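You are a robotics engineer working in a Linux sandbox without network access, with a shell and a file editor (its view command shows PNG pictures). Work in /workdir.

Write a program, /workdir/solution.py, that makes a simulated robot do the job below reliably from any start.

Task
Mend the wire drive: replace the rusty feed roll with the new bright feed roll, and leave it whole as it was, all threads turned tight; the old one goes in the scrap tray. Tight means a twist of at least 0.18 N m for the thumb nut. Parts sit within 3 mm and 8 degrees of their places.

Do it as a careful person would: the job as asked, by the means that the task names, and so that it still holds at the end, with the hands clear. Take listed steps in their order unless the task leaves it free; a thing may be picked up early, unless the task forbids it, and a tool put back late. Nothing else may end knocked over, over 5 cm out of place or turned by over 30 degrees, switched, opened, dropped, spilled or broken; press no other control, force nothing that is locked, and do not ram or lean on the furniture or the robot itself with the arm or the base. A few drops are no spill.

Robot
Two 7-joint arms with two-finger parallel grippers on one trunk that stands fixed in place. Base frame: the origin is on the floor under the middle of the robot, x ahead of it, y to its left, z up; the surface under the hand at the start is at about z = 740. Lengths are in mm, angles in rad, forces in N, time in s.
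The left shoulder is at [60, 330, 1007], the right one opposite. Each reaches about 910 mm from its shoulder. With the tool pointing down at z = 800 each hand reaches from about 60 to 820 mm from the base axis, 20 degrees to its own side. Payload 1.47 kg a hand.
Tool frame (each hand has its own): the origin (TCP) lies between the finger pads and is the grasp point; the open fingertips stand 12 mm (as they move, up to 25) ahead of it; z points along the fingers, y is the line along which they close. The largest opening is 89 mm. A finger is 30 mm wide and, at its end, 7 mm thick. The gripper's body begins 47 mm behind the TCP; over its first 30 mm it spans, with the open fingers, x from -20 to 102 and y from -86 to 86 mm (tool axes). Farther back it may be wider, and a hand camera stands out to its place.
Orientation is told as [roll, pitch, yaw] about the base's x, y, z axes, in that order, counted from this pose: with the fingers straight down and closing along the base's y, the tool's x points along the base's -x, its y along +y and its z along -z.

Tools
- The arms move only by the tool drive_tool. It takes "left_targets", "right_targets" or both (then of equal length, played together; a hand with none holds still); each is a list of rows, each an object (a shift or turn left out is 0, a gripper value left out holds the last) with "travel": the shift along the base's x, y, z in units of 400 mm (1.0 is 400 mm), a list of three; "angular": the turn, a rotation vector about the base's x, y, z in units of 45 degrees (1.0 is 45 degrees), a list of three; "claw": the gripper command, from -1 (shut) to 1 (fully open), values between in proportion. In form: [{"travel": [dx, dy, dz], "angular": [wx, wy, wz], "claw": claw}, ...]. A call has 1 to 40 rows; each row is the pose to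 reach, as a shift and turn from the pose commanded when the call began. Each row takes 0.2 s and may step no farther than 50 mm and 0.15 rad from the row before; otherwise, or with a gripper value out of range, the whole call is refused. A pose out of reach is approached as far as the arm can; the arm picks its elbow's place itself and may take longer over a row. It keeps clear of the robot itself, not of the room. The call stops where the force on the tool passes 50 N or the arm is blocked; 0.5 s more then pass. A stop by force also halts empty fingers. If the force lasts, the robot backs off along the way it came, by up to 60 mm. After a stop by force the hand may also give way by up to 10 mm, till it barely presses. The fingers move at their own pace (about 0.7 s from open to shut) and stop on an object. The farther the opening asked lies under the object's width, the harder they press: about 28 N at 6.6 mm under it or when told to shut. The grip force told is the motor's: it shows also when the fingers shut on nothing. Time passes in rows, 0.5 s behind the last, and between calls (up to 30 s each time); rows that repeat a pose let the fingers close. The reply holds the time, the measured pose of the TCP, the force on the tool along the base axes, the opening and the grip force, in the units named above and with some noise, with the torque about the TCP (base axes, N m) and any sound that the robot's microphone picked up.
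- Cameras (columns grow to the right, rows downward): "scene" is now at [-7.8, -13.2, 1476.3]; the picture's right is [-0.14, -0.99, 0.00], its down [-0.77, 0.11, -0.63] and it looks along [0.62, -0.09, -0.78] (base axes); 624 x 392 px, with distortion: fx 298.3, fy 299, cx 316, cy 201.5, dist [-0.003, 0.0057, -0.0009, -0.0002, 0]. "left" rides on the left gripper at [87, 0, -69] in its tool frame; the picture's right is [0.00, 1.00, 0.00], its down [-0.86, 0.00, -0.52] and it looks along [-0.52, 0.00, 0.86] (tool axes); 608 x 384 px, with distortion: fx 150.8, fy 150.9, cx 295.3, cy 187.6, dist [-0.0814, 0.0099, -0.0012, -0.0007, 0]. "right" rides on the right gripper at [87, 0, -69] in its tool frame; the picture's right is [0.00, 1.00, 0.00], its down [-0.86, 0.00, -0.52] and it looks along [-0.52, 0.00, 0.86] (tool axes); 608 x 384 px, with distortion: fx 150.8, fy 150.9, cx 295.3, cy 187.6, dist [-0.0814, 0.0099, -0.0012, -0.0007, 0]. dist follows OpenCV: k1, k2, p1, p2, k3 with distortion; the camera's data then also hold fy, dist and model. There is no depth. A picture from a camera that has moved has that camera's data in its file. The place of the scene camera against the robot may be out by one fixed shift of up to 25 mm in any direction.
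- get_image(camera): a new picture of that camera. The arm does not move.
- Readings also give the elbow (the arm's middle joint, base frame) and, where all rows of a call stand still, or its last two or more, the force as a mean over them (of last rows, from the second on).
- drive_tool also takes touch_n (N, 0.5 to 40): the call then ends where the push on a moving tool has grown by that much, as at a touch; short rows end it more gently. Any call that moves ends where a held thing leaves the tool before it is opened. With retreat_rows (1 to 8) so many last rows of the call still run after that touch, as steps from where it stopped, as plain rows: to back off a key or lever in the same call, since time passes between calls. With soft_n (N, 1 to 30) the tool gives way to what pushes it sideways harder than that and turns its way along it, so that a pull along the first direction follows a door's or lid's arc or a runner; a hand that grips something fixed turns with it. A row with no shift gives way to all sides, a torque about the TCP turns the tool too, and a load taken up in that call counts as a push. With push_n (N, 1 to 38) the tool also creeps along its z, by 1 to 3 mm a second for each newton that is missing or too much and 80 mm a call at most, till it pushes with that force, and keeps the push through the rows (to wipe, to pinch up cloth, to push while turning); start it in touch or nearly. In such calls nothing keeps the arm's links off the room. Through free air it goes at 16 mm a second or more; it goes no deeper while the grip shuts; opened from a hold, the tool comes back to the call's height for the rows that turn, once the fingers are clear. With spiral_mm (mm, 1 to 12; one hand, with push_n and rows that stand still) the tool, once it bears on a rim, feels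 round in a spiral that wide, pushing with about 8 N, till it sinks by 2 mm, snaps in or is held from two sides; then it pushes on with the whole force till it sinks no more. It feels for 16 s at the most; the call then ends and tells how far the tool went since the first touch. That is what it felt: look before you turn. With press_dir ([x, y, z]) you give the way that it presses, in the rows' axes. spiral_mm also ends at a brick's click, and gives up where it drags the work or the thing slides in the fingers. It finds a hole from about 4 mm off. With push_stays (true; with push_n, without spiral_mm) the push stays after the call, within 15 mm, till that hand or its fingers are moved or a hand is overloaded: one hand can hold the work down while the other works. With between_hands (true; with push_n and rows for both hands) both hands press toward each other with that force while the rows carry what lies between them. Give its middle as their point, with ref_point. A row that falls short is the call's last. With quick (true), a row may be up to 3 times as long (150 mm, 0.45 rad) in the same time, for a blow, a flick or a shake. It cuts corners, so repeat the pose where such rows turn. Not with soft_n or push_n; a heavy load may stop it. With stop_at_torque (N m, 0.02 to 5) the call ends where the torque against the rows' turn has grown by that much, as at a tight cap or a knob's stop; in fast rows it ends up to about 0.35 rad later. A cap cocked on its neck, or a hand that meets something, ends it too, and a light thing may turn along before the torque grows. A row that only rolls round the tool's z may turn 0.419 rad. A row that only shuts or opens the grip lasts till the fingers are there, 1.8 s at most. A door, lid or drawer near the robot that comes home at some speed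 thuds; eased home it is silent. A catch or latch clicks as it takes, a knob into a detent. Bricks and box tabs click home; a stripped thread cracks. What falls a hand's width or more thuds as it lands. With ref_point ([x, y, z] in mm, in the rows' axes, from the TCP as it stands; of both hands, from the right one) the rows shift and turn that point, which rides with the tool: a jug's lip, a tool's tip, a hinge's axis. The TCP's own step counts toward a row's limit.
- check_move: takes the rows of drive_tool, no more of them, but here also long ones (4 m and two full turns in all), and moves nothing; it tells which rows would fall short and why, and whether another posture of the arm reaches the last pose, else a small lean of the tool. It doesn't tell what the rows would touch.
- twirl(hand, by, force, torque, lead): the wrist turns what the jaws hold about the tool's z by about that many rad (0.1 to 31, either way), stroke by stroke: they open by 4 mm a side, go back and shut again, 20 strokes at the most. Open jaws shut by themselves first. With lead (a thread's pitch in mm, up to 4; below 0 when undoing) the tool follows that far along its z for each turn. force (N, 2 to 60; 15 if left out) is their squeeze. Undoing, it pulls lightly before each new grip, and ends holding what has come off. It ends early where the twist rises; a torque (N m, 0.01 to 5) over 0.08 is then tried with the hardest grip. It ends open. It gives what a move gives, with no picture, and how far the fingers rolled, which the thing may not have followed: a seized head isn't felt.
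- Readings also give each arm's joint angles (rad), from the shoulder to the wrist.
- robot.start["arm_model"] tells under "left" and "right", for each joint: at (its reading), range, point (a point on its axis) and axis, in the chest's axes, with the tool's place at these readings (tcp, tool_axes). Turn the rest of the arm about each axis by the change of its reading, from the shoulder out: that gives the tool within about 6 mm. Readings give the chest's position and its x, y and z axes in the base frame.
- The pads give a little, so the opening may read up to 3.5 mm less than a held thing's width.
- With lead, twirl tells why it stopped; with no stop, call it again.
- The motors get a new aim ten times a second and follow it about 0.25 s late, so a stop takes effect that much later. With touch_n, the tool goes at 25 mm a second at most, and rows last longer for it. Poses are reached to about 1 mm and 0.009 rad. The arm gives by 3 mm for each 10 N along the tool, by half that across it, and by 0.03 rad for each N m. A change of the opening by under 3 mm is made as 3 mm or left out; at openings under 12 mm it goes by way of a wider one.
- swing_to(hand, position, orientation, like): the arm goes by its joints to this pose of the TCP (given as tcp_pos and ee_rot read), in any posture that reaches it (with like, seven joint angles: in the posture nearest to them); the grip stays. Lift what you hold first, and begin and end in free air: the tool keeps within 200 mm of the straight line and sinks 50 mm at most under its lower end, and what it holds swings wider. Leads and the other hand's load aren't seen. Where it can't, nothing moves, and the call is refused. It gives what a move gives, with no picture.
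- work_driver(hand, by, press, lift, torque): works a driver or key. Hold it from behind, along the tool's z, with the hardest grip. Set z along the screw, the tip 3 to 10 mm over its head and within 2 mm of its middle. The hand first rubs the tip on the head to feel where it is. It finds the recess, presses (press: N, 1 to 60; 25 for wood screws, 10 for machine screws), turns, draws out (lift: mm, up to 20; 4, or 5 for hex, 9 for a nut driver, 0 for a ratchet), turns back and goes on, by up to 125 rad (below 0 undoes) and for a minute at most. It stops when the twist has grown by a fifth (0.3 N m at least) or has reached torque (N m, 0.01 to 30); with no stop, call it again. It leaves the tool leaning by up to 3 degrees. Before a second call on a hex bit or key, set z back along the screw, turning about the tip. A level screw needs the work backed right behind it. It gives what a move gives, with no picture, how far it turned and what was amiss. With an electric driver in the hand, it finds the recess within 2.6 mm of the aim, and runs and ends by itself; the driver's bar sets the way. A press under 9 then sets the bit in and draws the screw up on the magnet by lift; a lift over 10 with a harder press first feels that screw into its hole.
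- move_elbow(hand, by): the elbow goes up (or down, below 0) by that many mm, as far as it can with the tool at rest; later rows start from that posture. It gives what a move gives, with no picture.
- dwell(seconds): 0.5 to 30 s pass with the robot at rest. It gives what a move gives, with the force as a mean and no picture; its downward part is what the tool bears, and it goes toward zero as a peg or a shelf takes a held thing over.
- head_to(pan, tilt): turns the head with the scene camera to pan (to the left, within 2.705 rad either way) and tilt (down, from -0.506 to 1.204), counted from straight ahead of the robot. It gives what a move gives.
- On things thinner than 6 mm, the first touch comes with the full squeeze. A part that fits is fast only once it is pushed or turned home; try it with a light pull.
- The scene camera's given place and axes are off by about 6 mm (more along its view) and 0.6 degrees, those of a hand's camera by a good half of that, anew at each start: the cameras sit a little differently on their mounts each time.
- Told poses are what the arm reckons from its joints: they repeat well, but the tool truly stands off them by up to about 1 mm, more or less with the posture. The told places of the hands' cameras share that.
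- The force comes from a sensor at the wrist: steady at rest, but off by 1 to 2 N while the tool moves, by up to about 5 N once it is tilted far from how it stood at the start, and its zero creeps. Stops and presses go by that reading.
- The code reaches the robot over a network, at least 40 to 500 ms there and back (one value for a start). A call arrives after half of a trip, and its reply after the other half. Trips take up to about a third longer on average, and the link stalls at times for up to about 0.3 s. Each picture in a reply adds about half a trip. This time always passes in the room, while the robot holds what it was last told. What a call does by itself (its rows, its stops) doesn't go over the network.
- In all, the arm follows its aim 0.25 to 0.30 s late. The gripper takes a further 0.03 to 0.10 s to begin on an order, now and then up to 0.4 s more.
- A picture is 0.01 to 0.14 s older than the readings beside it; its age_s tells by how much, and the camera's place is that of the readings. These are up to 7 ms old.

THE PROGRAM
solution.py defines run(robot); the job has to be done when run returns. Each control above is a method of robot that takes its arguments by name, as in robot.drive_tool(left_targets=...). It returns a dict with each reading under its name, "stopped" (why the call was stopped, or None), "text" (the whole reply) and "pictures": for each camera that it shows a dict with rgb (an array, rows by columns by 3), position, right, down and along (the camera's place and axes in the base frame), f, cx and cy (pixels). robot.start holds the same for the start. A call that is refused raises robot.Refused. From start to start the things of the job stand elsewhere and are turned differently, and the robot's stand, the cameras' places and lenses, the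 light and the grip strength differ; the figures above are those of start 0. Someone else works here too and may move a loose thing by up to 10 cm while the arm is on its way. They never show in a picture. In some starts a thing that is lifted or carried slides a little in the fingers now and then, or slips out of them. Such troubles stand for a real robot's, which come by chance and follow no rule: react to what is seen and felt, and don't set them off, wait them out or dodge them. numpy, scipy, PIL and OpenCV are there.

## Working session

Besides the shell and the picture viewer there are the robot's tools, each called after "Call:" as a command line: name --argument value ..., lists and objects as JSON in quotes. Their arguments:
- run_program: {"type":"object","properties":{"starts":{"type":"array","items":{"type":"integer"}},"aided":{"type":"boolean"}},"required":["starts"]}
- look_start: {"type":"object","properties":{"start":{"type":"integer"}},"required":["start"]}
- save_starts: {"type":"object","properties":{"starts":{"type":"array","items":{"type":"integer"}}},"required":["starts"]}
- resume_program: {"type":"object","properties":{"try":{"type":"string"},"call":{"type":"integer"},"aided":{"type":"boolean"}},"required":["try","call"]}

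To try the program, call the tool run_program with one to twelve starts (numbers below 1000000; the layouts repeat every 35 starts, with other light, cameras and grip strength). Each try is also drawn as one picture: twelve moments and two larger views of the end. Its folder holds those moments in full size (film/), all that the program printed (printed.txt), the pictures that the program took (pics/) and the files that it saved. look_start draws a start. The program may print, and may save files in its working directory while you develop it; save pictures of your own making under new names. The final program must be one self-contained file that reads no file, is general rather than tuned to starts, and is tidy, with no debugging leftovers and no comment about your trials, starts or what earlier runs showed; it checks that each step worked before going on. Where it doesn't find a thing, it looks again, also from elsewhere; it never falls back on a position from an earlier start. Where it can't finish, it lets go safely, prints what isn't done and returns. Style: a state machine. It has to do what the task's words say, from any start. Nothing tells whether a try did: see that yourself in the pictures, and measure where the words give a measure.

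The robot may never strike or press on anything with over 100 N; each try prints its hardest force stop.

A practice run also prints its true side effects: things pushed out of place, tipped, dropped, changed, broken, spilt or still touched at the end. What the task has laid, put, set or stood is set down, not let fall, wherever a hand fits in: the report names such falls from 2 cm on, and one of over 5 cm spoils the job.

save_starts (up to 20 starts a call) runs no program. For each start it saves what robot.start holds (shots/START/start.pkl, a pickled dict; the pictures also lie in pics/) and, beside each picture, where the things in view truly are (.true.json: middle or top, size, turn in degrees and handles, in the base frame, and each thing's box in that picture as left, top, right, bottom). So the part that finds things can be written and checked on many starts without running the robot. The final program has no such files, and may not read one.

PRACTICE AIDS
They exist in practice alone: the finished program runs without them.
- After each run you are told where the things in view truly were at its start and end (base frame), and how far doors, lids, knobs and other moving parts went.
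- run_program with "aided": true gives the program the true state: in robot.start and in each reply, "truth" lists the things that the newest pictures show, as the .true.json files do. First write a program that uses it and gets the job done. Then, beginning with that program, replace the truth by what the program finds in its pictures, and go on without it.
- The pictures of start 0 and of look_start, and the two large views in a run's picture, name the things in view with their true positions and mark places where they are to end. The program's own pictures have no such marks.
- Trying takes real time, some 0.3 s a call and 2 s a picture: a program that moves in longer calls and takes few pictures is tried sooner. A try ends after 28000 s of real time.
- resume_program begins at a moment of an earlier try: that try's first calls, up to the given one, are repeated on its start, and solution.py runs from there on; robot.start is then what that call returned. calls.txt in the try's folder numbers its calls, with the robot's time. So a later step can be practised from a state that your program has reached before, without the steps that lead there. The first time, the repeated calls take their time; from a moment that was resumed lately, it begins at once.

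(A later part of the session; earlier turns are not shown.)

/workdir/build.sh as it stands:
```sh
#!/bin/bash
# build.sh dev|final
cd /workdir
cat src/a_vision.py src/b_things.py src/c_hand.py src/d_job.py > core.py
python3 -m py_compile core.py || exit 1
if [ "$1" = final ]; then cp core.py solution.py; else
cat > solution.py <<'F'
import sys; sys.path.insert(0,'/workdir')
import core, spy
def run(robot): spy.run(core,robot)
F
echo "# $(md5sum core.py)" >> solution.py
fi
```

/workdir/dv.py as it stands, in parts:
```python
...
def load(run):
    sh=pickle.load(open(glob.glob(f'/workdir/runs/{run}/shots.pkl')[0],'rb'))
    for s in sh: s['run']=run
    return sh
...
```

View /workdir/v/a.png

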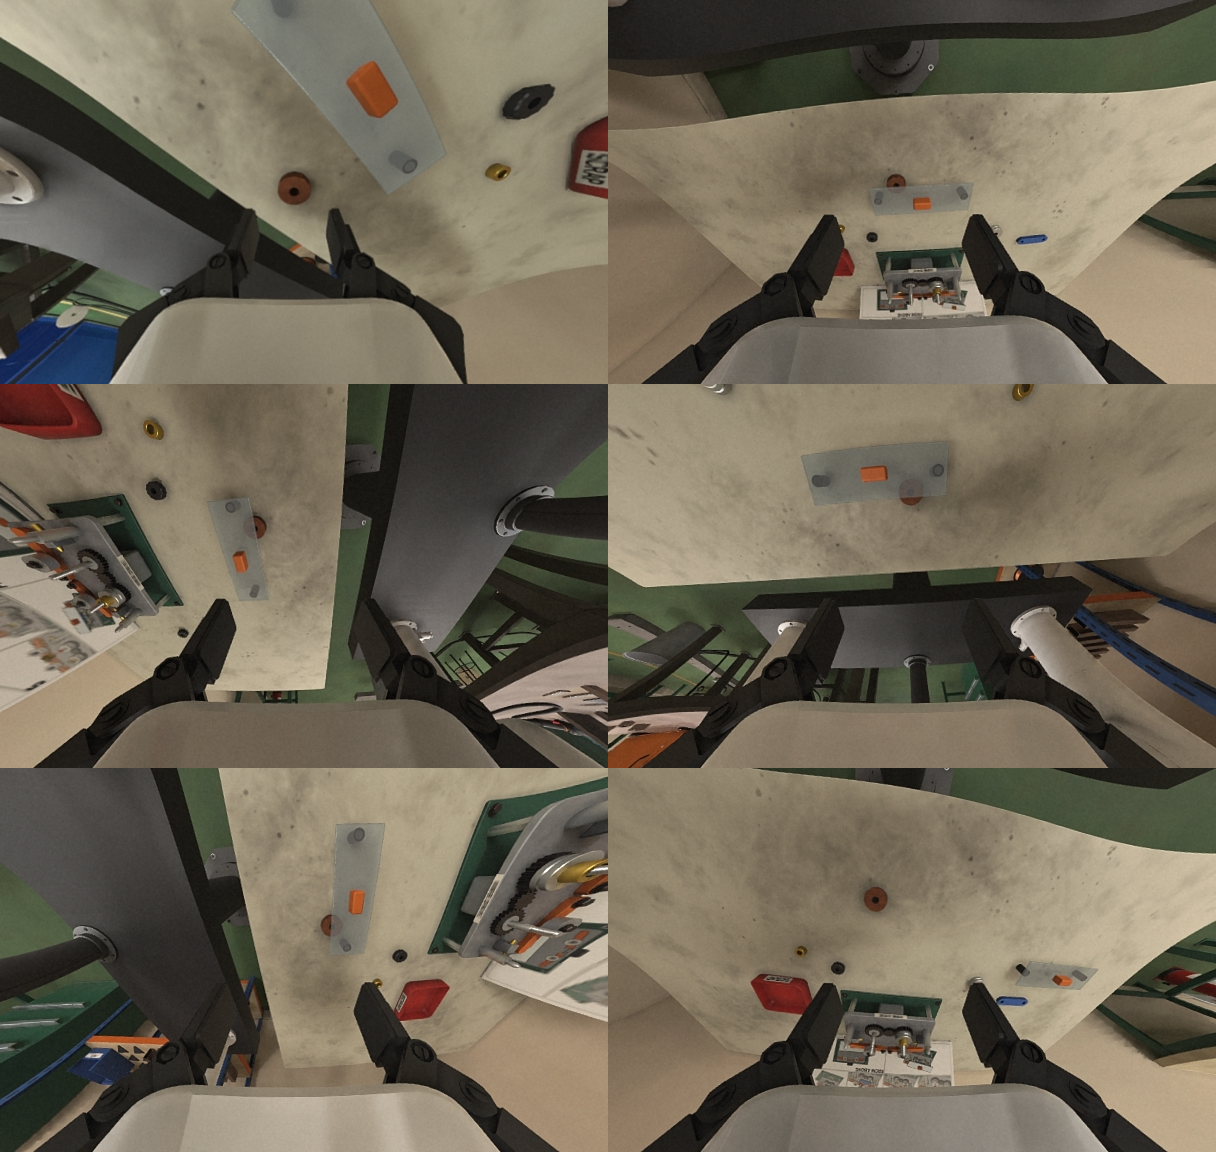

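Call:
run_program --starts '[2024,2025,2026,2027,2028,2029,2030,2031,2032,2033,2034,2035]'

```text
start 2024: the program ran to its end; ended at 701 s after 340 calls; force stops 0; side effects: none; picture: runs/041_start2024/film.png
truly, at the start (base frame, mm): bright feed roll middle [618.0, 33.0, 817.0], turned -90.0 degrees; bright feed roll middle [511.0, 189.0, 747.0], turned -15.0 degrees; axle bridge middle [618.0, 0.0, 841.0], turned -90.0 degrees; thumb nut middle [618.0, 33.0, 853.0], turned -90.0 degrees; thumb nut middle [618.0, -33.0, 853.0], turned -90.0 degrees; finger guard middle [610.0, 0.0, 865.0], turned -90.0 degrees; rusty feed roll middle [618.0, -33.0, 817.0], turned -90.0 degrees; scrap top [588.0, -260.0, 744.0], turned -90.0 degrees
truly, at the end (base frame, mm): bright feed roll middle [618.0, 33.0, 817.0], turned -90.0 degrees; brass spacer middle [618.0, 33.0, 830.0], turned -90.0 degrees; bright feed roll middle [618.0, -32.0, 817.0], turned -15.0 degrees; brass spacer middle [618.0, -33.0, 830.0], turned -90.0 degrees; axle bridge middle [619.0, 0.0, 841.0], turned -90.0 degrees; thumb nut middle [618.0, 33.0, 853.0], turned 156.0 degrees; thumb nut middle [618.0, -33.0, 853.0], turned -135.0 degrees; finger guard middle [610.0, 0.0, 865.0], turned -90.0 degrees; rusty feed roll middle [589.0, -262.0, 751.0], turned -90.0 degrees; scrap top [588.0, -260.0, 744.0], turned -90.0 degrees; scrap tray middle [588.0, -260.0, 755.0], turned -90.0 degrees
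The new roll is upright on the table.
The finger guard is upright on the table.
The left thumb nut is upright on the table.
The right thumb nut is upright on the table.
The axle bridge is upright on the table.
The spacer is upright on the table.
The rusty roll is in the scrap tray.
The new roll is fitted to the drive.
The spacer is fitted to the drive.
The axle bridge is fitted to the drive.
The right thumb nut was turned by 38 rad, with 0.40 N m at the end.
The right thumb nut is fitted to the drive.
PICK: the fingers shut to 0.0 mm on the left thumb nut
The left thumb nut was turned by 38 rad, with 0.41 N m at the end.
The left thumb nut is fitted to the drive.
The finger guard is fitted to the drive.

start 2025: the program ran to its end; ended at 688 s after 321 calls; force stops 0; side effects: none; picture: runs/041_start2025/film.png
truly, at the start (base frame, mm): bright feed roll middle [618.0, 83.0, 817.0], turned -90.0 degrees; bright feed roll middle [597.0, 271.0, 747.0], turned -124.0 degrees; axle bridge middle [618.0, 50.0, 841.0], turned -90.0 degrees; thumb nut middle [618.0, 83.0, 853.0], turned -90.0 degrees; thumb nut middle [618.0, 17.0, 853.0], turned -90.0 degrees; finger guard middle [610.0, 50.0, 865.0], turned -90.0 degrees; rusty feed roll middle [618.0, 17.0, 817.0], turned -90.0 degrees; scrap top [588.0, -210.0, 744.0], turned -90.0 degrees; scrap tray middle [588.0, -210.0, 755.0], turned -90.0 degrees
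truly, at the end (base frame, mm): bright feed roll middle [618.0, 83.0, 817.0], turned -90.0 degrees; brass spacer middle [618.0, 83.0, 830.0], turned -90.0 degrees; bright feed roll middle [618.0, 17.0, 817.0], turned -124.0 degrees; brass spacer middle [618.0, 17.0, 830.0], turned -90.0 degrees; axle bridge middle [619.0, 51.0, 841.0], turned -90.0 degrees; thumb nut middle [618.0, 83.0, 853.0], turned 173.0 degrees; thumb nut middle [618.0, 17.0, 853.0], turned 177.0 degrees; finger guard middle [610.0, 50.0, 865.0], turned -90.0 degrees; rusty feed roll middle [588.0, -209.0, 751.0], turned -45.0 degrees; scrap top [588.0, -210.0, 744.0], turned -90.0 degrees; scrap tray middle [588.0, -210.0, 755.0], turned -90.0 degrees
The new roll is upright on the table.
The finger guard is upright on the table.
The left thumb nut is upright on the table.
The right thumb nut is upright on the table.
The axle bridge is upright on the table.
The spacer is upright on the table.
The rusty roll is in the scrap tray.
The new roll is fitted to the drive.
The spacer is fitted to the drive.
The axle bridge is fitted to the drive.
The right thumb nut was turned by 38 rad, with 0.35 N m at the end.
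The right thumb nut is fitted to the drive.
The left thumb nut was turned by 38 rad, with 0.41 N m at the end.
The left thumb nut is fitted to the drive.
The finger guard is fitted to the drive.

start 2026: the program ran to its end; ended at 735 s after 352 calls; force stops 0; side effects: none; picture: runs/041_start2026/film.png
truly, at the start (base frame, mm): bright feed roll middle [668.0, 83.0, 817.0], turned -90.0 degrees; bright feed roll middle [584.0, 241.0, 747.0], turned 86.0 degrees; axle bridge middle [668.0, 50.0, 841.0], turned -90.0 degrees; thumb nut middle [668.0, 83.0, 853.0], turned -90.0 degrees; thumb nut middle [668.0, 17.0, 853.0], turned -90.0 degrees; finger guard middle [660.0, 50.0, 865.0], turned -90.0 degrees; rusty feed roll middle [668.0, 17.0, 817.0], turned -90.0 degrees; scrap top [638.0, -210.0, 744.0], turned -90.0 degrees
truly, at the end (base frame, mm): bright feed roll middle [668.0, 83.0, 817.0], turned -90.0 degrees; brass spacer middle [668.0, 83.0, 830.0], turned -90.0 degrees; bright feed roll middle [668.0, 18.0, 817.0], turned 85.0 degrees; brass spacer middle [668.0, 17.0, 830.0], turned -119.0 degrees; axle bridge middle [669.0, 50.0, 841.0], turned -90.0 degrees; thumb nut middle [668.0, 83.0, 853.0], turned 160.0 degrees; thumb nut middle [668.0, 17.0, 853.0], turned 173.0 degrees; finger guard middle [660.0, 50.0, 865.0], turned -90.0 degrees; rusty feed roll middle [638.0, -211.0, 751.0], turned -89.0 degrees; scrap top [638.0, -210.0, 744.0], turned -90.0 degrees
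The new roll is upright on the table.
The finger guard is upright on the table.
The left thumb nut is upright on the table.
The right thumb nut is upright on the table.
The axle bridge is upright on the table.
The spacer is upright on the table.
PICK: the fingers shut to 0.0 mm on the rusty roll
The rusty roll is in the scrap tray.
The new roll is fitted to the drive.
The spacer is fitted to the drive.
The axle bridge is fitted to the drive.
The right thumb nut was turned by 38 rad, with 0.35 N m at the end.
The right thumb nut is fitted to the drive.
The left thumb nut was turned by 38 rad, with 0.34 N m at the end.
The left thumb nut is fitted to the drive.
The finger guard is fitted to the drive.

start 2027: the program ran to its end; ended at 794 s after 323 calls; force stops 0; side effects: none; picture: runs/041_start2027/film.png
truly, at the start (base frame, mm): bright feed roll middle [668.0, -17.0, 817.0], turned -90.0 degrees; bright feed roll middle [525.0, -83.0, 747.0], turned -13.0 degrees; axle bridge middle [668.0, -50.0, 841.0], turned -90.0 degrees; thumb nut middle [668.0, -17.0, 853.0], turned -90.0 degrees; thumb nut middle [668.0, -83.0, 853.0], turned -90.0 degrees; finger guard middle [660.0, -50.0, 865.0], turned -90.0 degrees; rusty feed roll middle [668.0, -83.0, 817.0], turned -90.0 degrees; scrap top [638.0, -310.0, 744.0], turned -90.0 degrees
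truly, at the end (base frame, mm): bright feed roll middle [668.0, -17.0, 817.0], turned -90.0 degrees; bright feed roll middle [668.0, -83.0, 817.0], turned -14.0 degrees; brass spacer middle [668.0, -83.0, 830.0], turned -90.0 degrees; axle bridge middle [667.0, -49.0, 841.0], turned -90.0 degrees; thumb nut middle [668.0, -17.0, 853.0], turned 172.0 degrees; thumb nut middle [668.0, -83.0, 853.0], turned 169.0 degrees; finger guard middle [660.0, -50.0, 865.0], turned -90.0 degrees; rusty feed roll middle [639.0, -311.0, 751.0], turned -90.0 degrees; scrap top [638.0, -310.0, 744.0], turned -90.0 degrees
The new roll is upright on the table.
The finger guard is upright on the table.
The left thumb nut is upright on the table.
The right thumb nut is upright on the table.
The axle bridge is upright on the table.
The spacer is upright on the table.
The rusty roll is in the scrap tray.
The new roll is fitted to the drive.
The spacer is fitted to the drive.
The axle bridge is fitted to the drive.
The right thumb nut was turned by 38 rad, with 0.41 N m at the end.
The right thumb nut is fitted to the drive.
The left thumb nut was turned by 38 rad, with 0.39 N m at the end.
The left thumb nut is fitted to the drive.
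The finger guard is fitted to the drive.

start 2028: the program ran to its end; ended at 612 s after 306 calls; force stops 0; side effects: none; picture: runs/041_start2028/film.png
truly, at the start (base frame, mm): bright feed roll middle [618.0, -17.0, 817.0], turned -90.0 degrees; bright feed roll middle [445.0, -163.0, 747.0], turned 11.0 degrees; axle bridge middle [618.0, -50.0, 841.0], turned -90.0 degrees; thumb nut middle [618.0, -17.0, 853.0], turned -90.0 degrees; thumb nut middle [618.0, -83.0, 853.0], turned -90.0 degrees; finger guard middle [610.0, -50.0, 865.0], turned -90.0 degrees; rusty feed roll middle [618.0, -83.0, 817.0], turned -90.0 degrees; scrap top [588.0, -310.0, 744.0], turned -90.0 degrees; scrap tray middle [588.0, -310.0, 755.0], turned -90.0 degrees
truly, at the end (base frame, mm): bright feed roll middle [618.0, -17.0, 817.0], turned -90.0 degrees; bright feed roll middle [618.0, -82.0, 817.0], turned 14.0 degrees; brass spacer middle [618.0, -83.0, 830.0], turned -90.0 degrees; axle bridge middle [618.0, -49.0, 841.0], turned -91.0 degrees; thumb nut middle [618.0, -17.0, 853.0], turned 171.0 degrees; thumb nut middle [618.0, -83.0, 853.0], turned -146.0 degrees; finger guard middle [610.0, -50.0, 865.0], turned -90.0 degrees; rusty feed roll middle [588.0, -311.0, 751.0], turned -90.0 degrees; scrap top [588.0, -310.0, 744.0], turned -90.0 degrees; scrap tray middle [588.0, -310.0, 755.0], turned -90.0 degrees
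The new roll is upright on the table.
The finger guard is upright on the table.
The left thumb nut is upright on the table.
The right thumb nut is upright on the table.
The axle bridge is upright on the table.
The spacer is upright on the table.
The rusty roll is in the scrap tray.
The new roll is fitted to the drive.
The spacer is fitted to the drive.
The axle bridge is fitted to the drive.
The right thumb nut was turned by 38 rad, with 0.36 N m at the end.
The right thumb nut is fitted to the drive.
The left thumb nut was turned by 38 rad, with 0.40 N m at the end.
The left thumb nut is fitted to the drive.
The finger guard is fitted to the drive.

start 2029: the program ran to its end; ended at 1205 s after 576 calls; force stops 0; side effects: none; picture: runs/041_start2029/film.png
truly, at the start (base frame, mm): bright feed roll middle [618.0, 33.0, 817.0], turned -90.0 degrees; bright feed roll middle [628.0, 186.0, 747.0], turned 98.0 degrees; axle bridge middle [618.0, 0.0, 841.0], turned -90.0 degrees; thumb nut middle [618.0, 33.0, 853.0], turned -90.0 degrees; thumb nut middle [618.0, -33.0, 853.0], turned -90.0 degrees; finger guard middle [610.0, 0.0, 865.0], turned -90.0 degrees; rusty feed roll middle [618.0, -33.0, 817.0], turned -90.0 degrees; scrap top [588.0, -260.0, 744.0], turned -90.0 degrees
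truly, at the end (base frame, mm): bright feed roll middle [618.0, 33.0, 817.0], turned -90.0 degrees; bright feed roll middle [619.0, -33.0, 817.0], turned 143.0 degrees; axle bridge middle [619.0, 0.0, 841.0], turned -90.0 degrees; thumb nut middle [618.0, 33.0, 853.0], turned -149.0 degrees; thumb nut middle [618.0, -33.0, 853.0], turned 175.0 degrees; finger guard middle [610.0, 0.0, 865.0], turned -90.0 degrees; rusty feed roll middle [588.0, -261.0, 751.0], turned 6.0 degrees; scrap top [588.0, -260.0, 744.0], turned -90.0 degrees; scrap tray middle [588.0, -260.0, 755.0], turned -90.0 degrees
The new roll is upright on the table.
The finger guard is upright on the table.
The left thumb nut is upright on the table.
The right thumb nut is upright on the table.
The axle bridge is upright on the table.
LAY: the spacer has left the fingers
The spacer is upright on the table.
SCRAP: the rusty roll has left the fingers
The rusty roll is in the scrap tray.
The new roll is fitted to the drive.
SEAT: the spacer has left the fingers
PICK: the fingers shut to 10.0 mm on the finger guard
The finger guard is in the hand.
The finger guard is upright on the table.
The spacer is fitted to the drive.
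The axle bridge is fitted to the drive.
The right thumb nut was turned by 38 rad, with 0.40 N m at the end.
The right thumb nut is fitted to the drive.
The left thumb nut was turned by 38 rad, with 0.32 N m at the end.
The left thumb nut is fitted to the drive.
The finger guard is fitted to the drive.

start 2030: the program ran to its end; ended at 717 s after 339 calls; force stops 0; side effects: none; picture: runs/041_start2030/film.png
truly, at the start (base frame, mm): bright feed roll middle [618.0, 83.0, 817.0], turned -90.0 degrees; bright feed roll middle [487.0, 140.0, 747.0], turned -28.0 degrees; axle bridge middle [618.0, 50.0, 841.0], turned -90.0 degrees; thumb nut middle [618.0, 83.0, 853.0], turned -90.0 degrees; thumb nut middle [618.0, 17.0, 853.0], turned -90.0 degrees; finger guard middle [610.0, 50.0, 865.0], turned -90.0 degrees; rusty feed roll middle [618.0, 17.0, 817.0], turned -90.0 degrees; scrap top [588.0, -210.0, 744.0], turned -90.0 degrees; scrap tray middle [588.0, -210.0, 755.0], turned -90.0 degrees
truly, at the end (base frame, mm): bright feed roll middle [618.0, 83.0, 817.0], turned -90.0 degrees; brass spacer middle [618.0, 83.0, 830.0], turned -90.0 degrees; bright feed roll middle [618.0, 17.0, 817.0], turned 56.0 degrees; brass spacer middle [618.0, 17.0, 830.0], turned -90.0 degrees; axle bridge middle [619.0, 51.0, 841.0], turned -90.0 degrees; thumb nut middle [618.0, 83.0, 853.0], turned -147.0 degrees; thumb nut middle [618.0, 17.0, 853.0], turned -133.0 degrees; finger guard middle [610.0, 50.0, 865.0], turned -90.0 degrees; rusty feed roll middle [584.0, -212.0, 751.0], turned -45.0 degrees; scrap top [588.0, -210.0, 744.0], turned -90.0 degrees; scrap tray middle [588.0, -210.0, 755.0], turned -90.0 degrees
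The new roll is upright on the table.
The finger guard is upright on the table.
The left thumb nut is upright on the table.
The right thumb nut is upright on the table.
The axle bridge is upright on the table.
The spacer is upright on the table.
The rusty roll is in the scrap tray.
SEAT: the new roll has left the fingers
The new roll is fitted to the drive.
The spacer is fitted to the drive.
The axle bridge is fitted to the drive.
The right thumb nut was turned by 38 rad, with 0.39 N m at the end.
The right thumb nut is fitted to the drive.
The left thumb nut was turned by 38 rad, with 0.38 N m at the end.
The left thumb nut is fitted to the drive.
The finger guard is fitted to the drive.

start 2031: the program ran to its end; ended at 634 s after 320 calls; force stops 0; side effects: none; picture: runs/041_start2031/film.png
truly, at the start (base frame, mm): bright feed roll middle [668.0, 133.0, 817.0], turned -90.0 degrees; bright feed roll middle [485.0, 234.0, 747.0], turned 111.0 degrees; axle bridge middle [668.0, 100.0, 841.0], turned -90.0 degrees; thumb nut middle [668.0, 133.0, 853.0], turned -90.0 degrees; thumb nut middle [668.0, 67.0, 853.0], turned -90.0 degrees; finger guard middle [660.0, 100.0, 865.0], turned -90.0 degrees; rusty feed roll middle [668.0, 67.0, 817.0], turned -90.0 degrees; scrap top [638.0, -160.0, 744.0], turned -90.0 degrees; scrap tray middle [638.0, -160.0, 755.0], turned -90.0 degrees
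truly, at the end (base frame, mm): bright feed roll middle [668.0, 133.0, 817.0], turned -90.0 degrees; brass spacer middle [668.0, 133.0, 830.0], turned -90.0 degrees; bright feed roll middle [668.0, 67.0, 817.0], turned 111.0 degrees; brass spacer middle [668.0, 67.0, 830.0], turned -152.0 degrees; axle bridge middle [669.0, 100.0, 841.0], turned -90.0 degrees; thumb nut middle [668.0, 133.0, 853.0], turned 160.0 degrees; thumb nut middle [668.0, 67.0, 853.0], turned 155.0 degrees; finger guard middle [660.0, 100.0, 865.0], turned -90.0 degrees; rusty feed roll middle [640.0, -161.0, 751.0], turned -91.0 degrees; scrap top [638.0, -160.0, 744.0], turned -90.0 degrees
The new roll is upright on the table.
The finger guard is upright on the table.
The left thumb nut is upright on the table.
The right thumb nut is upright on the table.
The axle bridge is upright on the table.
The spacer is upright on the table.
The rusty roll is in the scrap tray.
The new roll is fitted to the drive.
The spacer is fitted to the drive.
The axle bridge is fitted to the drive.
The right thumb nut was turned by 38 rad, with 0.41 N m at the end.
The right thumb nut is fitted to the drive.
The left thumb nut was turned by 38 rad, with 0.37 N m at the end.
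The left thumb nut is fitted to the drive.
The finger guard is fitted to the drive.

start 2032: the program ran to its end; ended at 660 s after 342 calls; force stops 0; side effects: none; picture: runs/041_start2032/film.png
truly, at the start (base frame, mm): bright feed roll middle [668.0, 83.0, 817.0], turned -90.0 degrees; bright feed roll middle [504.0, 161.0, 747.0], turned 137.0 degrees; axle bridge middle [668.0, 50.0, 841.0], turned -90.0 degrees; thumb nut middle [668.0, 83.0, 853.0], turned -90.0 degrees; thumb nut middle [668.0, 17.0, 853.0], turned -90.0 degrees; finger guard middle [660.0, 50.0, 865.0], turned -90.0 degrees; rusty feed roll middle [668.0, 17.0, 817.0], turned -90.0 degrees; scrap top [638.0, -210.0, 744.0], turned -90.0 degrees
truly, at the end (base frame, mm): bright feed roll middle [668.0, 83.0, 817.0], turned -90.0 degrees; brass spacer middle [668.0, 83.0, 830.0], turned -90.0 degrees; bright feed roll middle [668.0, 17.0, 817.0], turned 137.0 degrees; brass spacer middle [668.0, 17.0, 830.0], turned -90.0 degrees; axle bridge middle [669.0, 50.0, 841.0], turned -90.0 degrees; thumb nut middle [668.0, 83.0, 853.0], turned 157.0 degrees; thumb nut middle [668.0, 17.0, 853.0], turned -134.0 degrees; finger guard middle [660.0, 50.0, 865.0], turned -90.0 degrees; rusty feed roll middle [636.0, -213.0, 751.0], turned -45.0 degrees; scrap top [638.0, -210.0, 744.0], turned -90.0 degrees
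The new roll is upright on the table.
The finger guard is upright on the table.
The left thumb nut is upright on the table.
The right thumb nut is upright on the table.
The axle bridge is upright on the table.
The spacer is upright on the table.
The rusty roll is in the scrap tray.
The new roll is fitted to the drive.
The spacer is fitted to the drive.
PICK: the fingers shut to 0.0 mm on the axle bridge
The axle bridge is fitted to the drive.
The right thumb nut was turned by 38 rad, with 0.40 N m at the end.
The right thumb nut is fitted to the drive.
The left thumb nut was turned by 38 rad, with 0.34 N m at the end.
The left thumb nut is fitted to the drive.
The finger guard is fitted to the drive.

start 2033: the program ran to its end; ended at 654 s after 318 calls; force stops 0; side effects: none; picture: runs/041_start2033/film.png
truly, at the start (base frame, mm): bright feed roll middle [668.0, -17.0, 817.0], turned -90.0 degrees; bright feed roll middle [528.0, -116.0, 747.0], turned -73.0 degrees; axle bridge middle [668.0, -50.0, 841.0], turned -90.0 degrees; thumb nut middle [668.0, -17.0, 853.0], turned -90.0 degrees; thumb nut middle [668.0, -83.0, 853.0], turned -90.0 degrees; finger guard middle [660.0, -50.0, 865.0], turned -90.0 degrees; rusty feed roll middle [668.0, -83.0, 817.0], turned -90.0 degrees; scrap top [638.0, -310.0, 744.0], turned -90.0 degrees; scrap tray middle [638.0, -310.0, 755.0], turned -90.0 degrees
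truly, at the end (base frame, mm): bright feed roll middle [668.0, -17.0, 817.0], turned -90.0 degrees; bright feed roll middle [667.0, -83.0, 817.0], turned -58.0 degrees; brass spacer middle [668.0, -83.0, 830.0], turned -90.0 degrees; axle bridge middle [668.0, -50.0, 841.0], turned -89.0 degrees; thumb nut middle [668.0, -17.0, 853.0], turned -174.0 degrees; thumb nut middle [668.0, -83.0, 853.0], turned 166.0 degrees; finger guard middle [660.0, -50.0, 865.0], turned -90.0 degrees; rusty feed roll middle [638.0, -311.0, 751.0], turned -90.0 degrees; scrap top [638.0, -310.0, 744.0], turned -90.0 degrees
The new roll is upright on the table.
The finger guard is upright on the table.
The left thumb nut is upright on the table.
The right thumb nut is upright on the table.
The axle bridge is upright on the table.
The spacer is upright on the table.
The rusty roll is in the scrap tray.
The new roll is fitted to the drive.
The spacer is fitted to the drive.
The axle bridge is fitted to the drive.
The right thumb nut was turned by 38 rad, with 0.36 N m at the end.
The right thumb nut is fitted to the drive.
The left thumb nut was turned by 38 rad, with 0.32 N m at the end.
The left thumb nut is fitted to the drive.
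The finger guard is fitted to the drive.

start 2034: the program ran to its end; ended at 626 s after 324 calls; force stops 0; side effects: none; picture: runs/041_start2034/film.png
truly, at the start (base frame, mm): bright feed roll middle [618.0, 33.0, 817.0], turned -90.0 degrees; bright feed roll middle [535.0, 220.0, 747.0], turned -179.0 degrees; axle bridge middle [618.0, 0.0, 841.0], turned -90.0 degrees; thumb nut middle [618.0, 33.0, 853.0], turned -90.0 degrees; thumb nut middle [618.0, -33.0, 853.0], turned -90.0 degrees; finger guard middle [610.0, 0.0, 865.0], turned -90.0 degrees; rusty feed roll middle [618.0, -33.0, 817.0], turned -90.0 degrees; scrap top [588.0, -260.0, 744.0], turned -90.0 degrees; scrap tray middle [588.0, -260.0, 755.0], turned -90.0 degrees
truly, at the end (base frame, mm): bright feed roll middle [618.0, 33.0, 817.0], turned -90.0 degrees; brass spacer middle [618.0, 33.0, 830.0], turned -90.0 degrees; bright feed roll middle [618.0, -32.0, 817.0], turned -179.0 degrees; brass spacer middle [618.0, -33.0, 830.0], turned -90.0 degrees; axle bridge middle [619.0, 0.0, 841.0], turned -90.0 degrees; thumb nut middle [618.0, 33.0, 853.0], turned 173.0 degrees; thumb nut middle [618.0, -33.0, 853.0], turned 172.0 degrees; finger guard middle [610.0, 0.0, 865.0], turned -90.0 degrees; rusty feed roll middle [592.0, -262.0, 751.0], turned -45.0 degrees; scrap top [588.0, -260.0, 744.0], turned -90.0 degrees; scrap tray middle [588.0, -260.0, 755.0], turned -90.0 degrees
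The new roll is upright on the table.
The finger guard is upright on the table.
The left thumb nut is upright on the table.
The right thumb nut is upright on the table.
The axle bridge is upright on the table.
The spacer is upright on the table.
The rusty roll is in the scrap tray.
The new roll is fitted to the drive.
The spacer is fitted to the drive.
The axle bridge is fitted to the drive.
The right thumb nut was turned by 38 rad, with 0.45 N m at the end.
The right thumb nut is fitted to the drive.
The left thumb nut was turned by 38 rad, with 0.33 N m at the end.
The left thumb nut is fitted to the drive.
The finger guard is fitted to the drive.

start 2035: the program ran to its end; ended at 656 s after 313 calls; force stops 0; side effects: none; picture: runs/041_start2035/film.png
truly, at the start (base frame, mm): bright feed roll middle [618.0, 133.0, 817.0], turned -90.0 degrees; bright feed roll middle [586.0, 296.0, 747.0], turned -141.0 degrees; axle bridge middle [618.0, 100.0, 841.0], turned -90.0 degrees; thumb nut middle [618.0, 133.0, 853.0], turned -90.0 degrees; thumb nut middle [618.0, 67.0, 853.0], turned -90.0 degrees; finger guard middle [610.0, 100.0, 865.0], turned -90.0 degrees; rusty feed roll middle [618.0, 67.0, 817.0], turned -90.0 degrees; scrap top [588.0, -160.0, 744.0], turned -90.0 degrees; scrap tray middle [588.0, -160.0, 755.0], turned -90.0 degrees
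truly, at the end (base frame, mm): bright feed roll middle [618.0, 133.0, 817.0], turned -90.0 degrees; brass spacer middle [618.0, 133.0, 830.0], turned -90.0 degrees; bright feed roll middle [618.0, 67.0, 817.0], turned -126.0 degrees; brass spacer middle [618.0, 67.0, 830.0], turned -90.0 degrees; axle bridge middle [619.0, 100.0, 841.0], turned -90.0 degrees; thumb nut middle [618.0, 133.0, 853.0], turned 174.0 degrees; thumb nut middle [618.0, 67.0, 853.0], turned -149.0 degrees; finger guard middle [610.0, 100.0, 865.0], turned -90.0 degrees; rusty feed roll middle [586.0, -162.0, 751.0], turned -45.0 degrees; scrap top [588.0, -160.0, 744.0], turned -90.0 degrees
The new roll is upright on the table.
The finger guard is upright on the table.
The left thumb nut is upright on the table.
The right thumb nut is upright on the table.
The axle bridge is upright on the table.
The spacer is upright on the table.
The rusty roll is in the scrap tray.
The new roll is fitted to the drive.
The spacer is fitted to the drive.
The axle bridge is fitted to the drive.
The right thumb nut was turned by 38 rad, with 0.32 N m at the end.
The right thumb nut is fitted to the drive.
The left thumb nut was turned by 38 rad, with 0.31 N m at the end.
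The left thumb nut is fitted to the drive.
The finger guard is fitted to the drive.
```

View /workdir/runs/041_start2029/film.png

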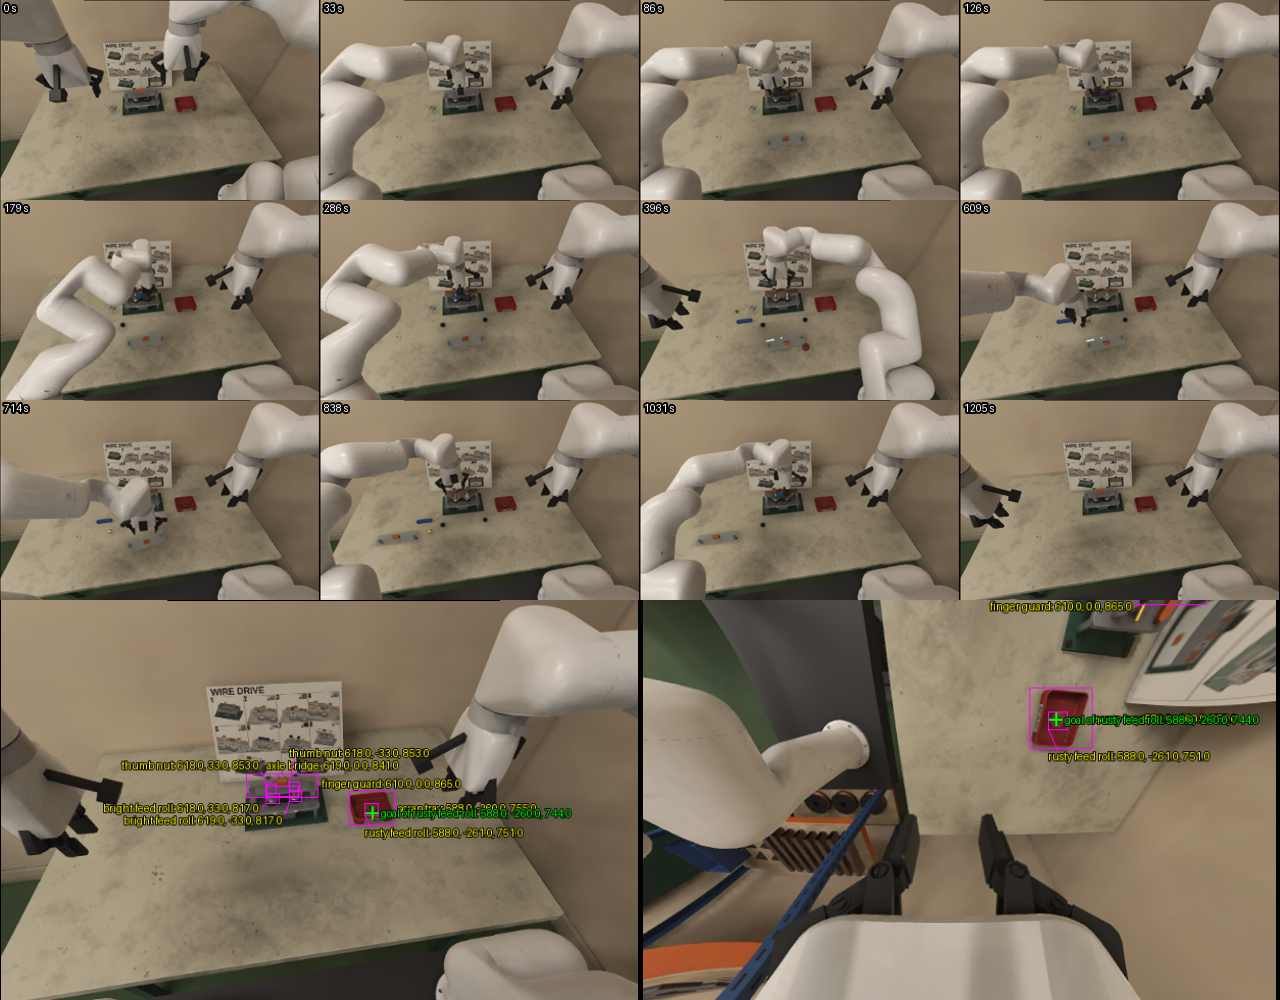

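```bash
cd /workdir && grep get_image runs/041_start2029/calls.txt | awk '{printf "%s@%d ",$1,$2}'; echo; ls runs/041_start2029/pics | grep png | sed 's/.png//' | tr '\n' ' '
```

```text
4@5 6@9 8@12 10@15 12@17 14@20 153@326 155@329 157@331 159@334 161@339 163@341 165@344 167@347 178@378 187@395 189@398 191@401 193@404 195@407 197@410 199@412 201@415 203@420 205@423 207@426 209@429 221@468 223@471 225@473 227@476 229@481 231@483 233@486 235@489 237@492 242@501 244@505 249@513 253@520 261@540 270@556 272@559 274@562 276@564 278@570 280@572 282@575 284@578 286@581 288@584 290@586 292@589 294@595 296@597 298@600 300@603 314@649 316@652 318@655 320@657 322@662 324@665 326@667 328@670 330@674 332@677 339@690 341@693 343@696 345@699 347@711 349@714 351@717 353@719 366@758 368@761 370@764 372@767 374@778 376@780 378@783 380@786 382@791 390@807 392@810 394@813 396@816 398@820 400@823 402@826 404@829 406@832 408@835 410@838 412@841 425@883 427@885 429@888 431@891 433@895 435@898 437@901 439@904 441@907 449@925 457@942 505@1042 560@1156 
000_left 000_right 000_scene 005_scene 007_left 010_left 012_left 015_left 017_left 188_left 190_left 192_left 195_left 197_left 199_left 201_left 203_left 216_right 226_right 228_right 230_right 232_right 234_right 236_right 238_right 240_right 243_right 245_right 247_right 249_right 263_right 265_right 267_right 269_right 271_right 273_right 275_right 277_right 279_right 285_right 287_right 292_right 297_left 305_left 315_left 317_left 319_left 321_left 323_left 325_left 327_left 330_left 332_left 334_left 336_left 338_left 340_left 342_left 344_left 346_left 362_left 364_left 366_left 368_left 370_left 372_left 374_left 376_left 378_left 381_left 388_left 390_left 392_left 394_left 396_left 399_left 401_left 403_left 417_left 419_left 421_left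 423_left 425_left 427_left 429_left 431_left 433_left 442_left 444_left 446_left 448_left 450_left 452_left 454_left 456_left 458_left 460_left 463_left 465_left 479_left 481_left 483_left 485_left 487_left 489_left 491_left 493_left 495_left 503_left 512_left 562_left 619_left 
```

```bash
cd /workdir && cp solution.py final_v7.py && ./build.sh dev && python3 -c "
import cv2,numpy as np
n=['315_left','319_left','323_left','330_left','336_left','342_left','503_left','512_left']
im=[cv2.imread('runs/041_start2029/pics/%s.png'%x) for x in n]
cv2.imwrite('v/a.png',np.vstack([np.hstack(im[i:i+2]) for i in (0,2,4,6)]))"
```

```text
(no output)
```

View /workdir/v/a.png

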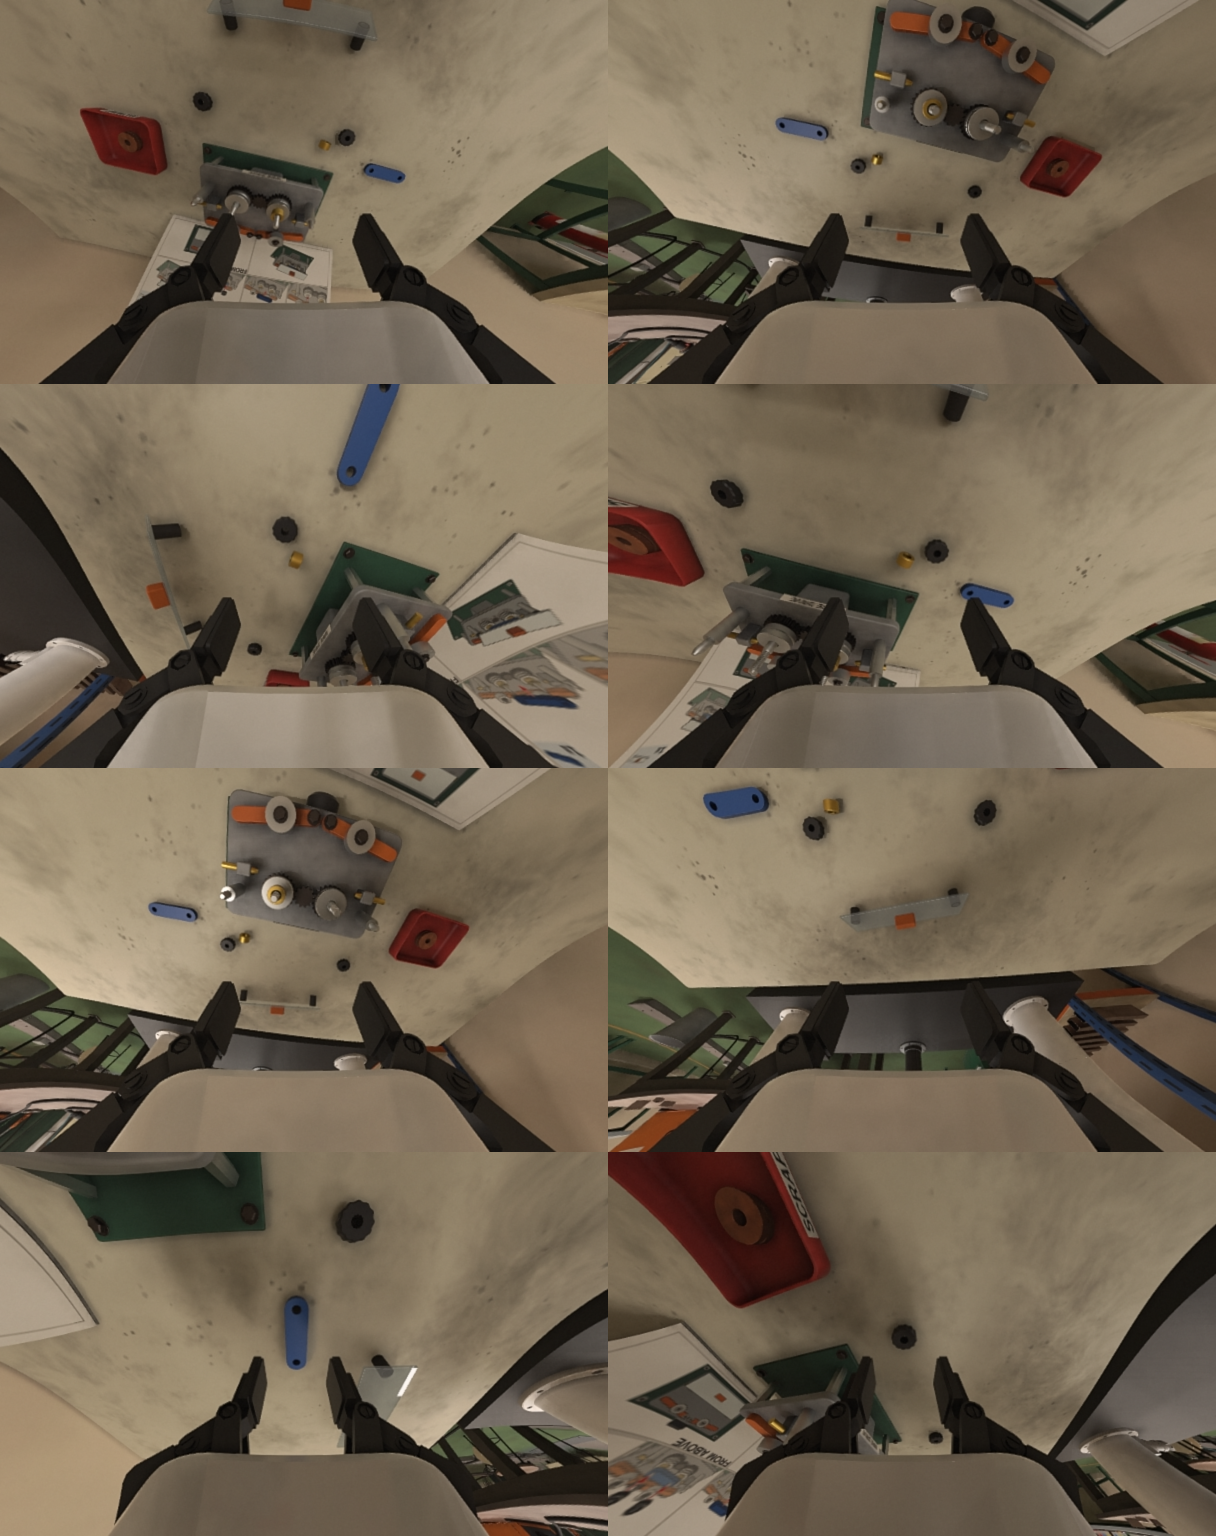

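Call:
run_program --starts '[2029]'

```text
start 2029: the program ran to its end; ended at 776 s after 368 calls; force stops 0; side effects: none; picture: runs/042_start2029/film.png
truly, at the start (base frame, mm): bright feed roll middle [618.0, 33.0, 817.0], turned -90.0 degrees; bright feed roll middle [628.0, 186.0, 747.0], turned 98.0 degrees; axle bridge middle [618.0, 0.0, 841.0], turned -90.0 degrees; thumb nut middle [618.0, 33.0, 853.0], turned -90.0 degrees; thumb nut middle [618.0, -33.0, 853.0], turned -90.0 degrees; finger guard middle [610.0, 0.0, 865.0], turned -90.0 degrees; rusty feed roll middle [618.0, -33.0, 817.0], turned -90.0 degrees; scrap top [588.0, -260.0, 744.0], turned -90.0 degrees
truly, at the end (base frame, mm): bright feed roll middle [618.0, 33.0, 817.0], turned -90.0 degrees; brass spacer middle [618.0, 33.0, 830.0], turned -90.0 degrees; bright feed roll middle [618.0, -33.0, 817.0], turned 140.0 degrees; brass spacer middle [618.0, -33.0, 830.0], turned -90.0 degrees; axle bridge middle [619.0, 0.0, 841.0], turned -90.0 degrees; thumb nut middle [618.0, 33.0, 853.0], turned 176.0 degrees; thumb nut middle [618.0, -33.0, 853.0], turned 177.0 degrees; finger guard middle [610.0, 0.0, 865.0], turned -90.0 degrees; rusty feed roll middle [585.0, -261.0, 751.0], turned -90.0 degrees; scrap top [588.0, -260.0, 744.0], turned -90.0 degrees; scrap tray middle [588.0, -260.0, 755.0], turned -90.0 degrees
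gauge left 0.9 mount [-0.64  2.02  2.59]
!! 147 lay the axle bridge has left the fingers
  seen 166 1.20 r0 [-116, 2] y52 z-0.6 ASTRAY
  seen 194 1.10 r0 [-80, 226] y-21 z-0.4 TABLE
left: 0
```

```bash
cd /workdir && cat runs/041_start2029/pics/323_left.json; echo; cat dv.py; cat mk.py | head -60; ls runs/*/shots.pkl | wc -l
```

```text
{"position": [489.6, 170.6, 914.6], "right": [0.9576, 0.2882, -0.0007], "down": [0.2467, -0.8186, 0.5188], "along": [0.149, -0.4969, -0.8549], "f": 150.8, "cx": 295.3, "cy": 187.6, "fy": 150.9, "dist": [-0.0814, 0.0099, -0.0012, -0.0007, 0], "model": "radial", "age_s": 0.03}
"""offline views from a run's shots"""
import pickle,glob,numpy as np,cv2,importlib,sys
sys.path.insert(0,'/workdir')
import core
from core import *
np.set_printoptions(precision=2,suppress=True,linewidth=200)
def load(run):
    sh=pickle.load(open(glob.glob(f'/workdir/runs/{run}/shots.pkl')[0],'rb'))
    for s in sh: s['run']=run
    return sh
def view(s,mount=None):
    pic=dict(s['pic']); pic['rgb']=cv2.imdecode(s['png'],1)
    if s['cam']=='scene': return View(pic)
    class L: readings=s['read']
    h=Hand(L,s['cam']); h.mount=s['mount'] if mount is None else mount
    h.camera_offsets=list(s['offs'])+[pic['position']-(h.position+h.rotation@[87,0,-69])]
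    return View(pic,h)
def img(s): return cv2.imdecode(s['png'],1)[...,::-1].copy()
def sheet(ims,name,cols=2,labels=None):
    H=max(i.shape[0] for i in ims); W=max(i.shape[1] for i in ims)
    o=np.zeros((H*-(-len(ims)//cols),W*cols,3),np.uint8)
    for k,im in enumerate(ims):
        im=np.ascontiguousarray(im)
        if labels: cv2.putText(im,str(labels[k]),(5,16),0,.5,(0,255,255),1)
        o[k//cols*H:k//cols*H+im.shape[0],k%cols*W:k%cols*W+im.shape[1]]=im
    cv2.imwrite(f'/workdir/v/{name}.png',o)
def crop(s,point,half=50,scale=4,v=None):
    v=v or view(s); u=v.project(np.array(point,float)); im=cv2.getRectSubPix(img(s),(2*half,2*half),(float(u[0]),float(u[1])))
    im=cv2.resize(im,None,fx=scale,fy=scale,interpolation=cv2.INTER_CUBIC)
    return im[::-1,::-1] if s['cam']!='scene' else im
from dv import *
import spy
def mk(s):
    class R: start=s['read']
    j=Job(R); j.drive=s['drive']; j.tray=s['tray']; K=dict(guard=GUARD,nut=NUT,bridge=BRIDGE,spacer=SPACER,rusty=RUSTY_ROLL,bright=BRIGHT_ROLL)
    j.parts=[Part(n,K[k],h,Place[p],pose) for n,k,h,p,pose in s['parts']]; j.guard=j.parts[0]; j.steps=[([p for p in j.parts if p.name==s['part']][0],Place.TABLE)]
    return j
174
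```

```bash
cd /workdir && cat drop2.py; sed -n 262,272p runs/041_start2029/calls.txt; for n in 315 317 319 321 323 325 327 330 332 334 336 338 340 362 364 442 444 446 448 450 452 454 456 458 460 463 465; do python3 -c "
import json;d=json.load(open('runs/041_start2029/pics/${n}_left.json'));print($n,d['position'],end=' | ')"; done
```

```text
"""experiment: the fingers let go at random moments; the program has to cope"""
import sys; sys.path.insert(0,'/workdir')
import core, spy, numpy as np
from core import *
def run(robot):
    rng=np.random.default_rng(int(abs(robot.start['left_tcp_pos'][0]*1000+robot.start['right_tcp_pos'][1]*77))%100000+SEED)
    def prepare(sp,job):
        done=set(); real=sp.r
        class R:
            def __getattr__(s,name): return getattr(real,name)
            def drive_tool(s,**k):
                hand=job.hand; key=hand.name+'_targets'; rows=k[key]
                if sp.n>CALLS and job.steps: print('cut off at',job.part.name); job.steps.clear(); raise Trouble('end')
                if job.steps and STOP and job.part.name==STOP[0] and job.goal.name==STOP[1]: job.steps.clear(); raise Trouble('end of experiment')
                if not hand.load or hand.askew or len(k)>1 or sp.state not in('lay','seat','scrap') or len(rows)<8: return real.drive_tool(**k)
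                tag=(hand.load.name,job.goal.name)
                if tag in done or not any(w in ' '.join(tag) for w in WHAT): return real.drive_tool(**k)
                done.add(tag)
                P=np.array([hand.aim+np.array(r['travel'])*400 for r in rows])
                w=np.where(P[:,2]>850,1.0,0.25)*np.r_[1,np.linalg.norm(np.diff(P,axis=0),axis=1)>3]; i=rng.choice(len(rows),p=w/w.sum())
                back=rng.uniform(0,1); prev=np.array(rows[i-1]['travel']) if i else np.zeros(3)
                last=dict(rows[i],travel=list(np.array(rows[i]['travel'])*(1-back)+prev*back))
                if i: last['angular']=list(np.array(rows[i]['angular'])*(1-back)+np.array(rows[i-1]['angular'])*back)
                else: last['angular']=[0,0,0]
                op=(hand.width+9)/44.4-1; new=[dict(r) for r in rows[:i]]+[dict(last,claw=op)]*2
                real.drive_tool(**{key:new}); real.dwell(seconds=1); r=dict(real.drive_tool(**{key:[row(opening=0)]})); r['stopped']='the held thing left the tool'
                print('DROP',tag[0],tag[1][:3],(np.array(r[hand.name+'_tcp_pos'])-[*job.drive[:2],740]).round().astype(int).tolist(),sp.n)
                return r
        sp.r=R()
    spy.run(core,robot,prepare)
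262 541.5 s drive_tool
263 543.3 s drive_tool
264 544.7 s drive_tool
265 548.2 s drive_tool
266 549.6 s drive_tool
267 553.0 s drive_tool
268 554.2 s drive_tool
269 556.4 s drive_tool
270 556.6 s get_image
271 559.1 s drive_tool
272 559.4 s get_image
315 [454.5, 22.8, 1010.2] | 317 [559.3, -39.6, 1009.9] | 319 [622.5, 64.6, 1010.0] | 321 [517.1, 127.7, 1010.0] | 323 [489.6, 170.6, 914.6] | 325 [597.1, 112.2, 914.6] | 327 [538.5, 4.4, 914.2] | 330 [431.4, 61.9, 914.3] | 332 [482.8, -17.5, 1009.7] | 334 [585.1, -84.6, 1010.5] | 336 [651.6, 18.7, 1010.9] | 338 [549.1, 85.8, 1009.9] | 340 [353.3, 87.4, 1009.6] | 362 [379.3, 145.4, 1009.9] | 364 [494.4, 102.7, 1009.9] | 442 [285.3, 2.4, 1009.8] | 444 [369.4, -86.6, 1009.7] | 446 [458.5, -2.2, 1009.8] | 448 [373.6, 86.3, 1010.2] | 450 [421.0, 264.7, 897.2] | 452 [536.3, 222.1, 897.4] | 454 [494.1, 107.6, 897.2] | 456 [379.1, 149.0, 897.2] | 458 [516.1, 8.5, 981.0] | 460 [623.8, -50.7, 981.2] | 463 [683.5, 57.0, 980.7] | 465 [575.7, 116.4, 981.2] | 
```

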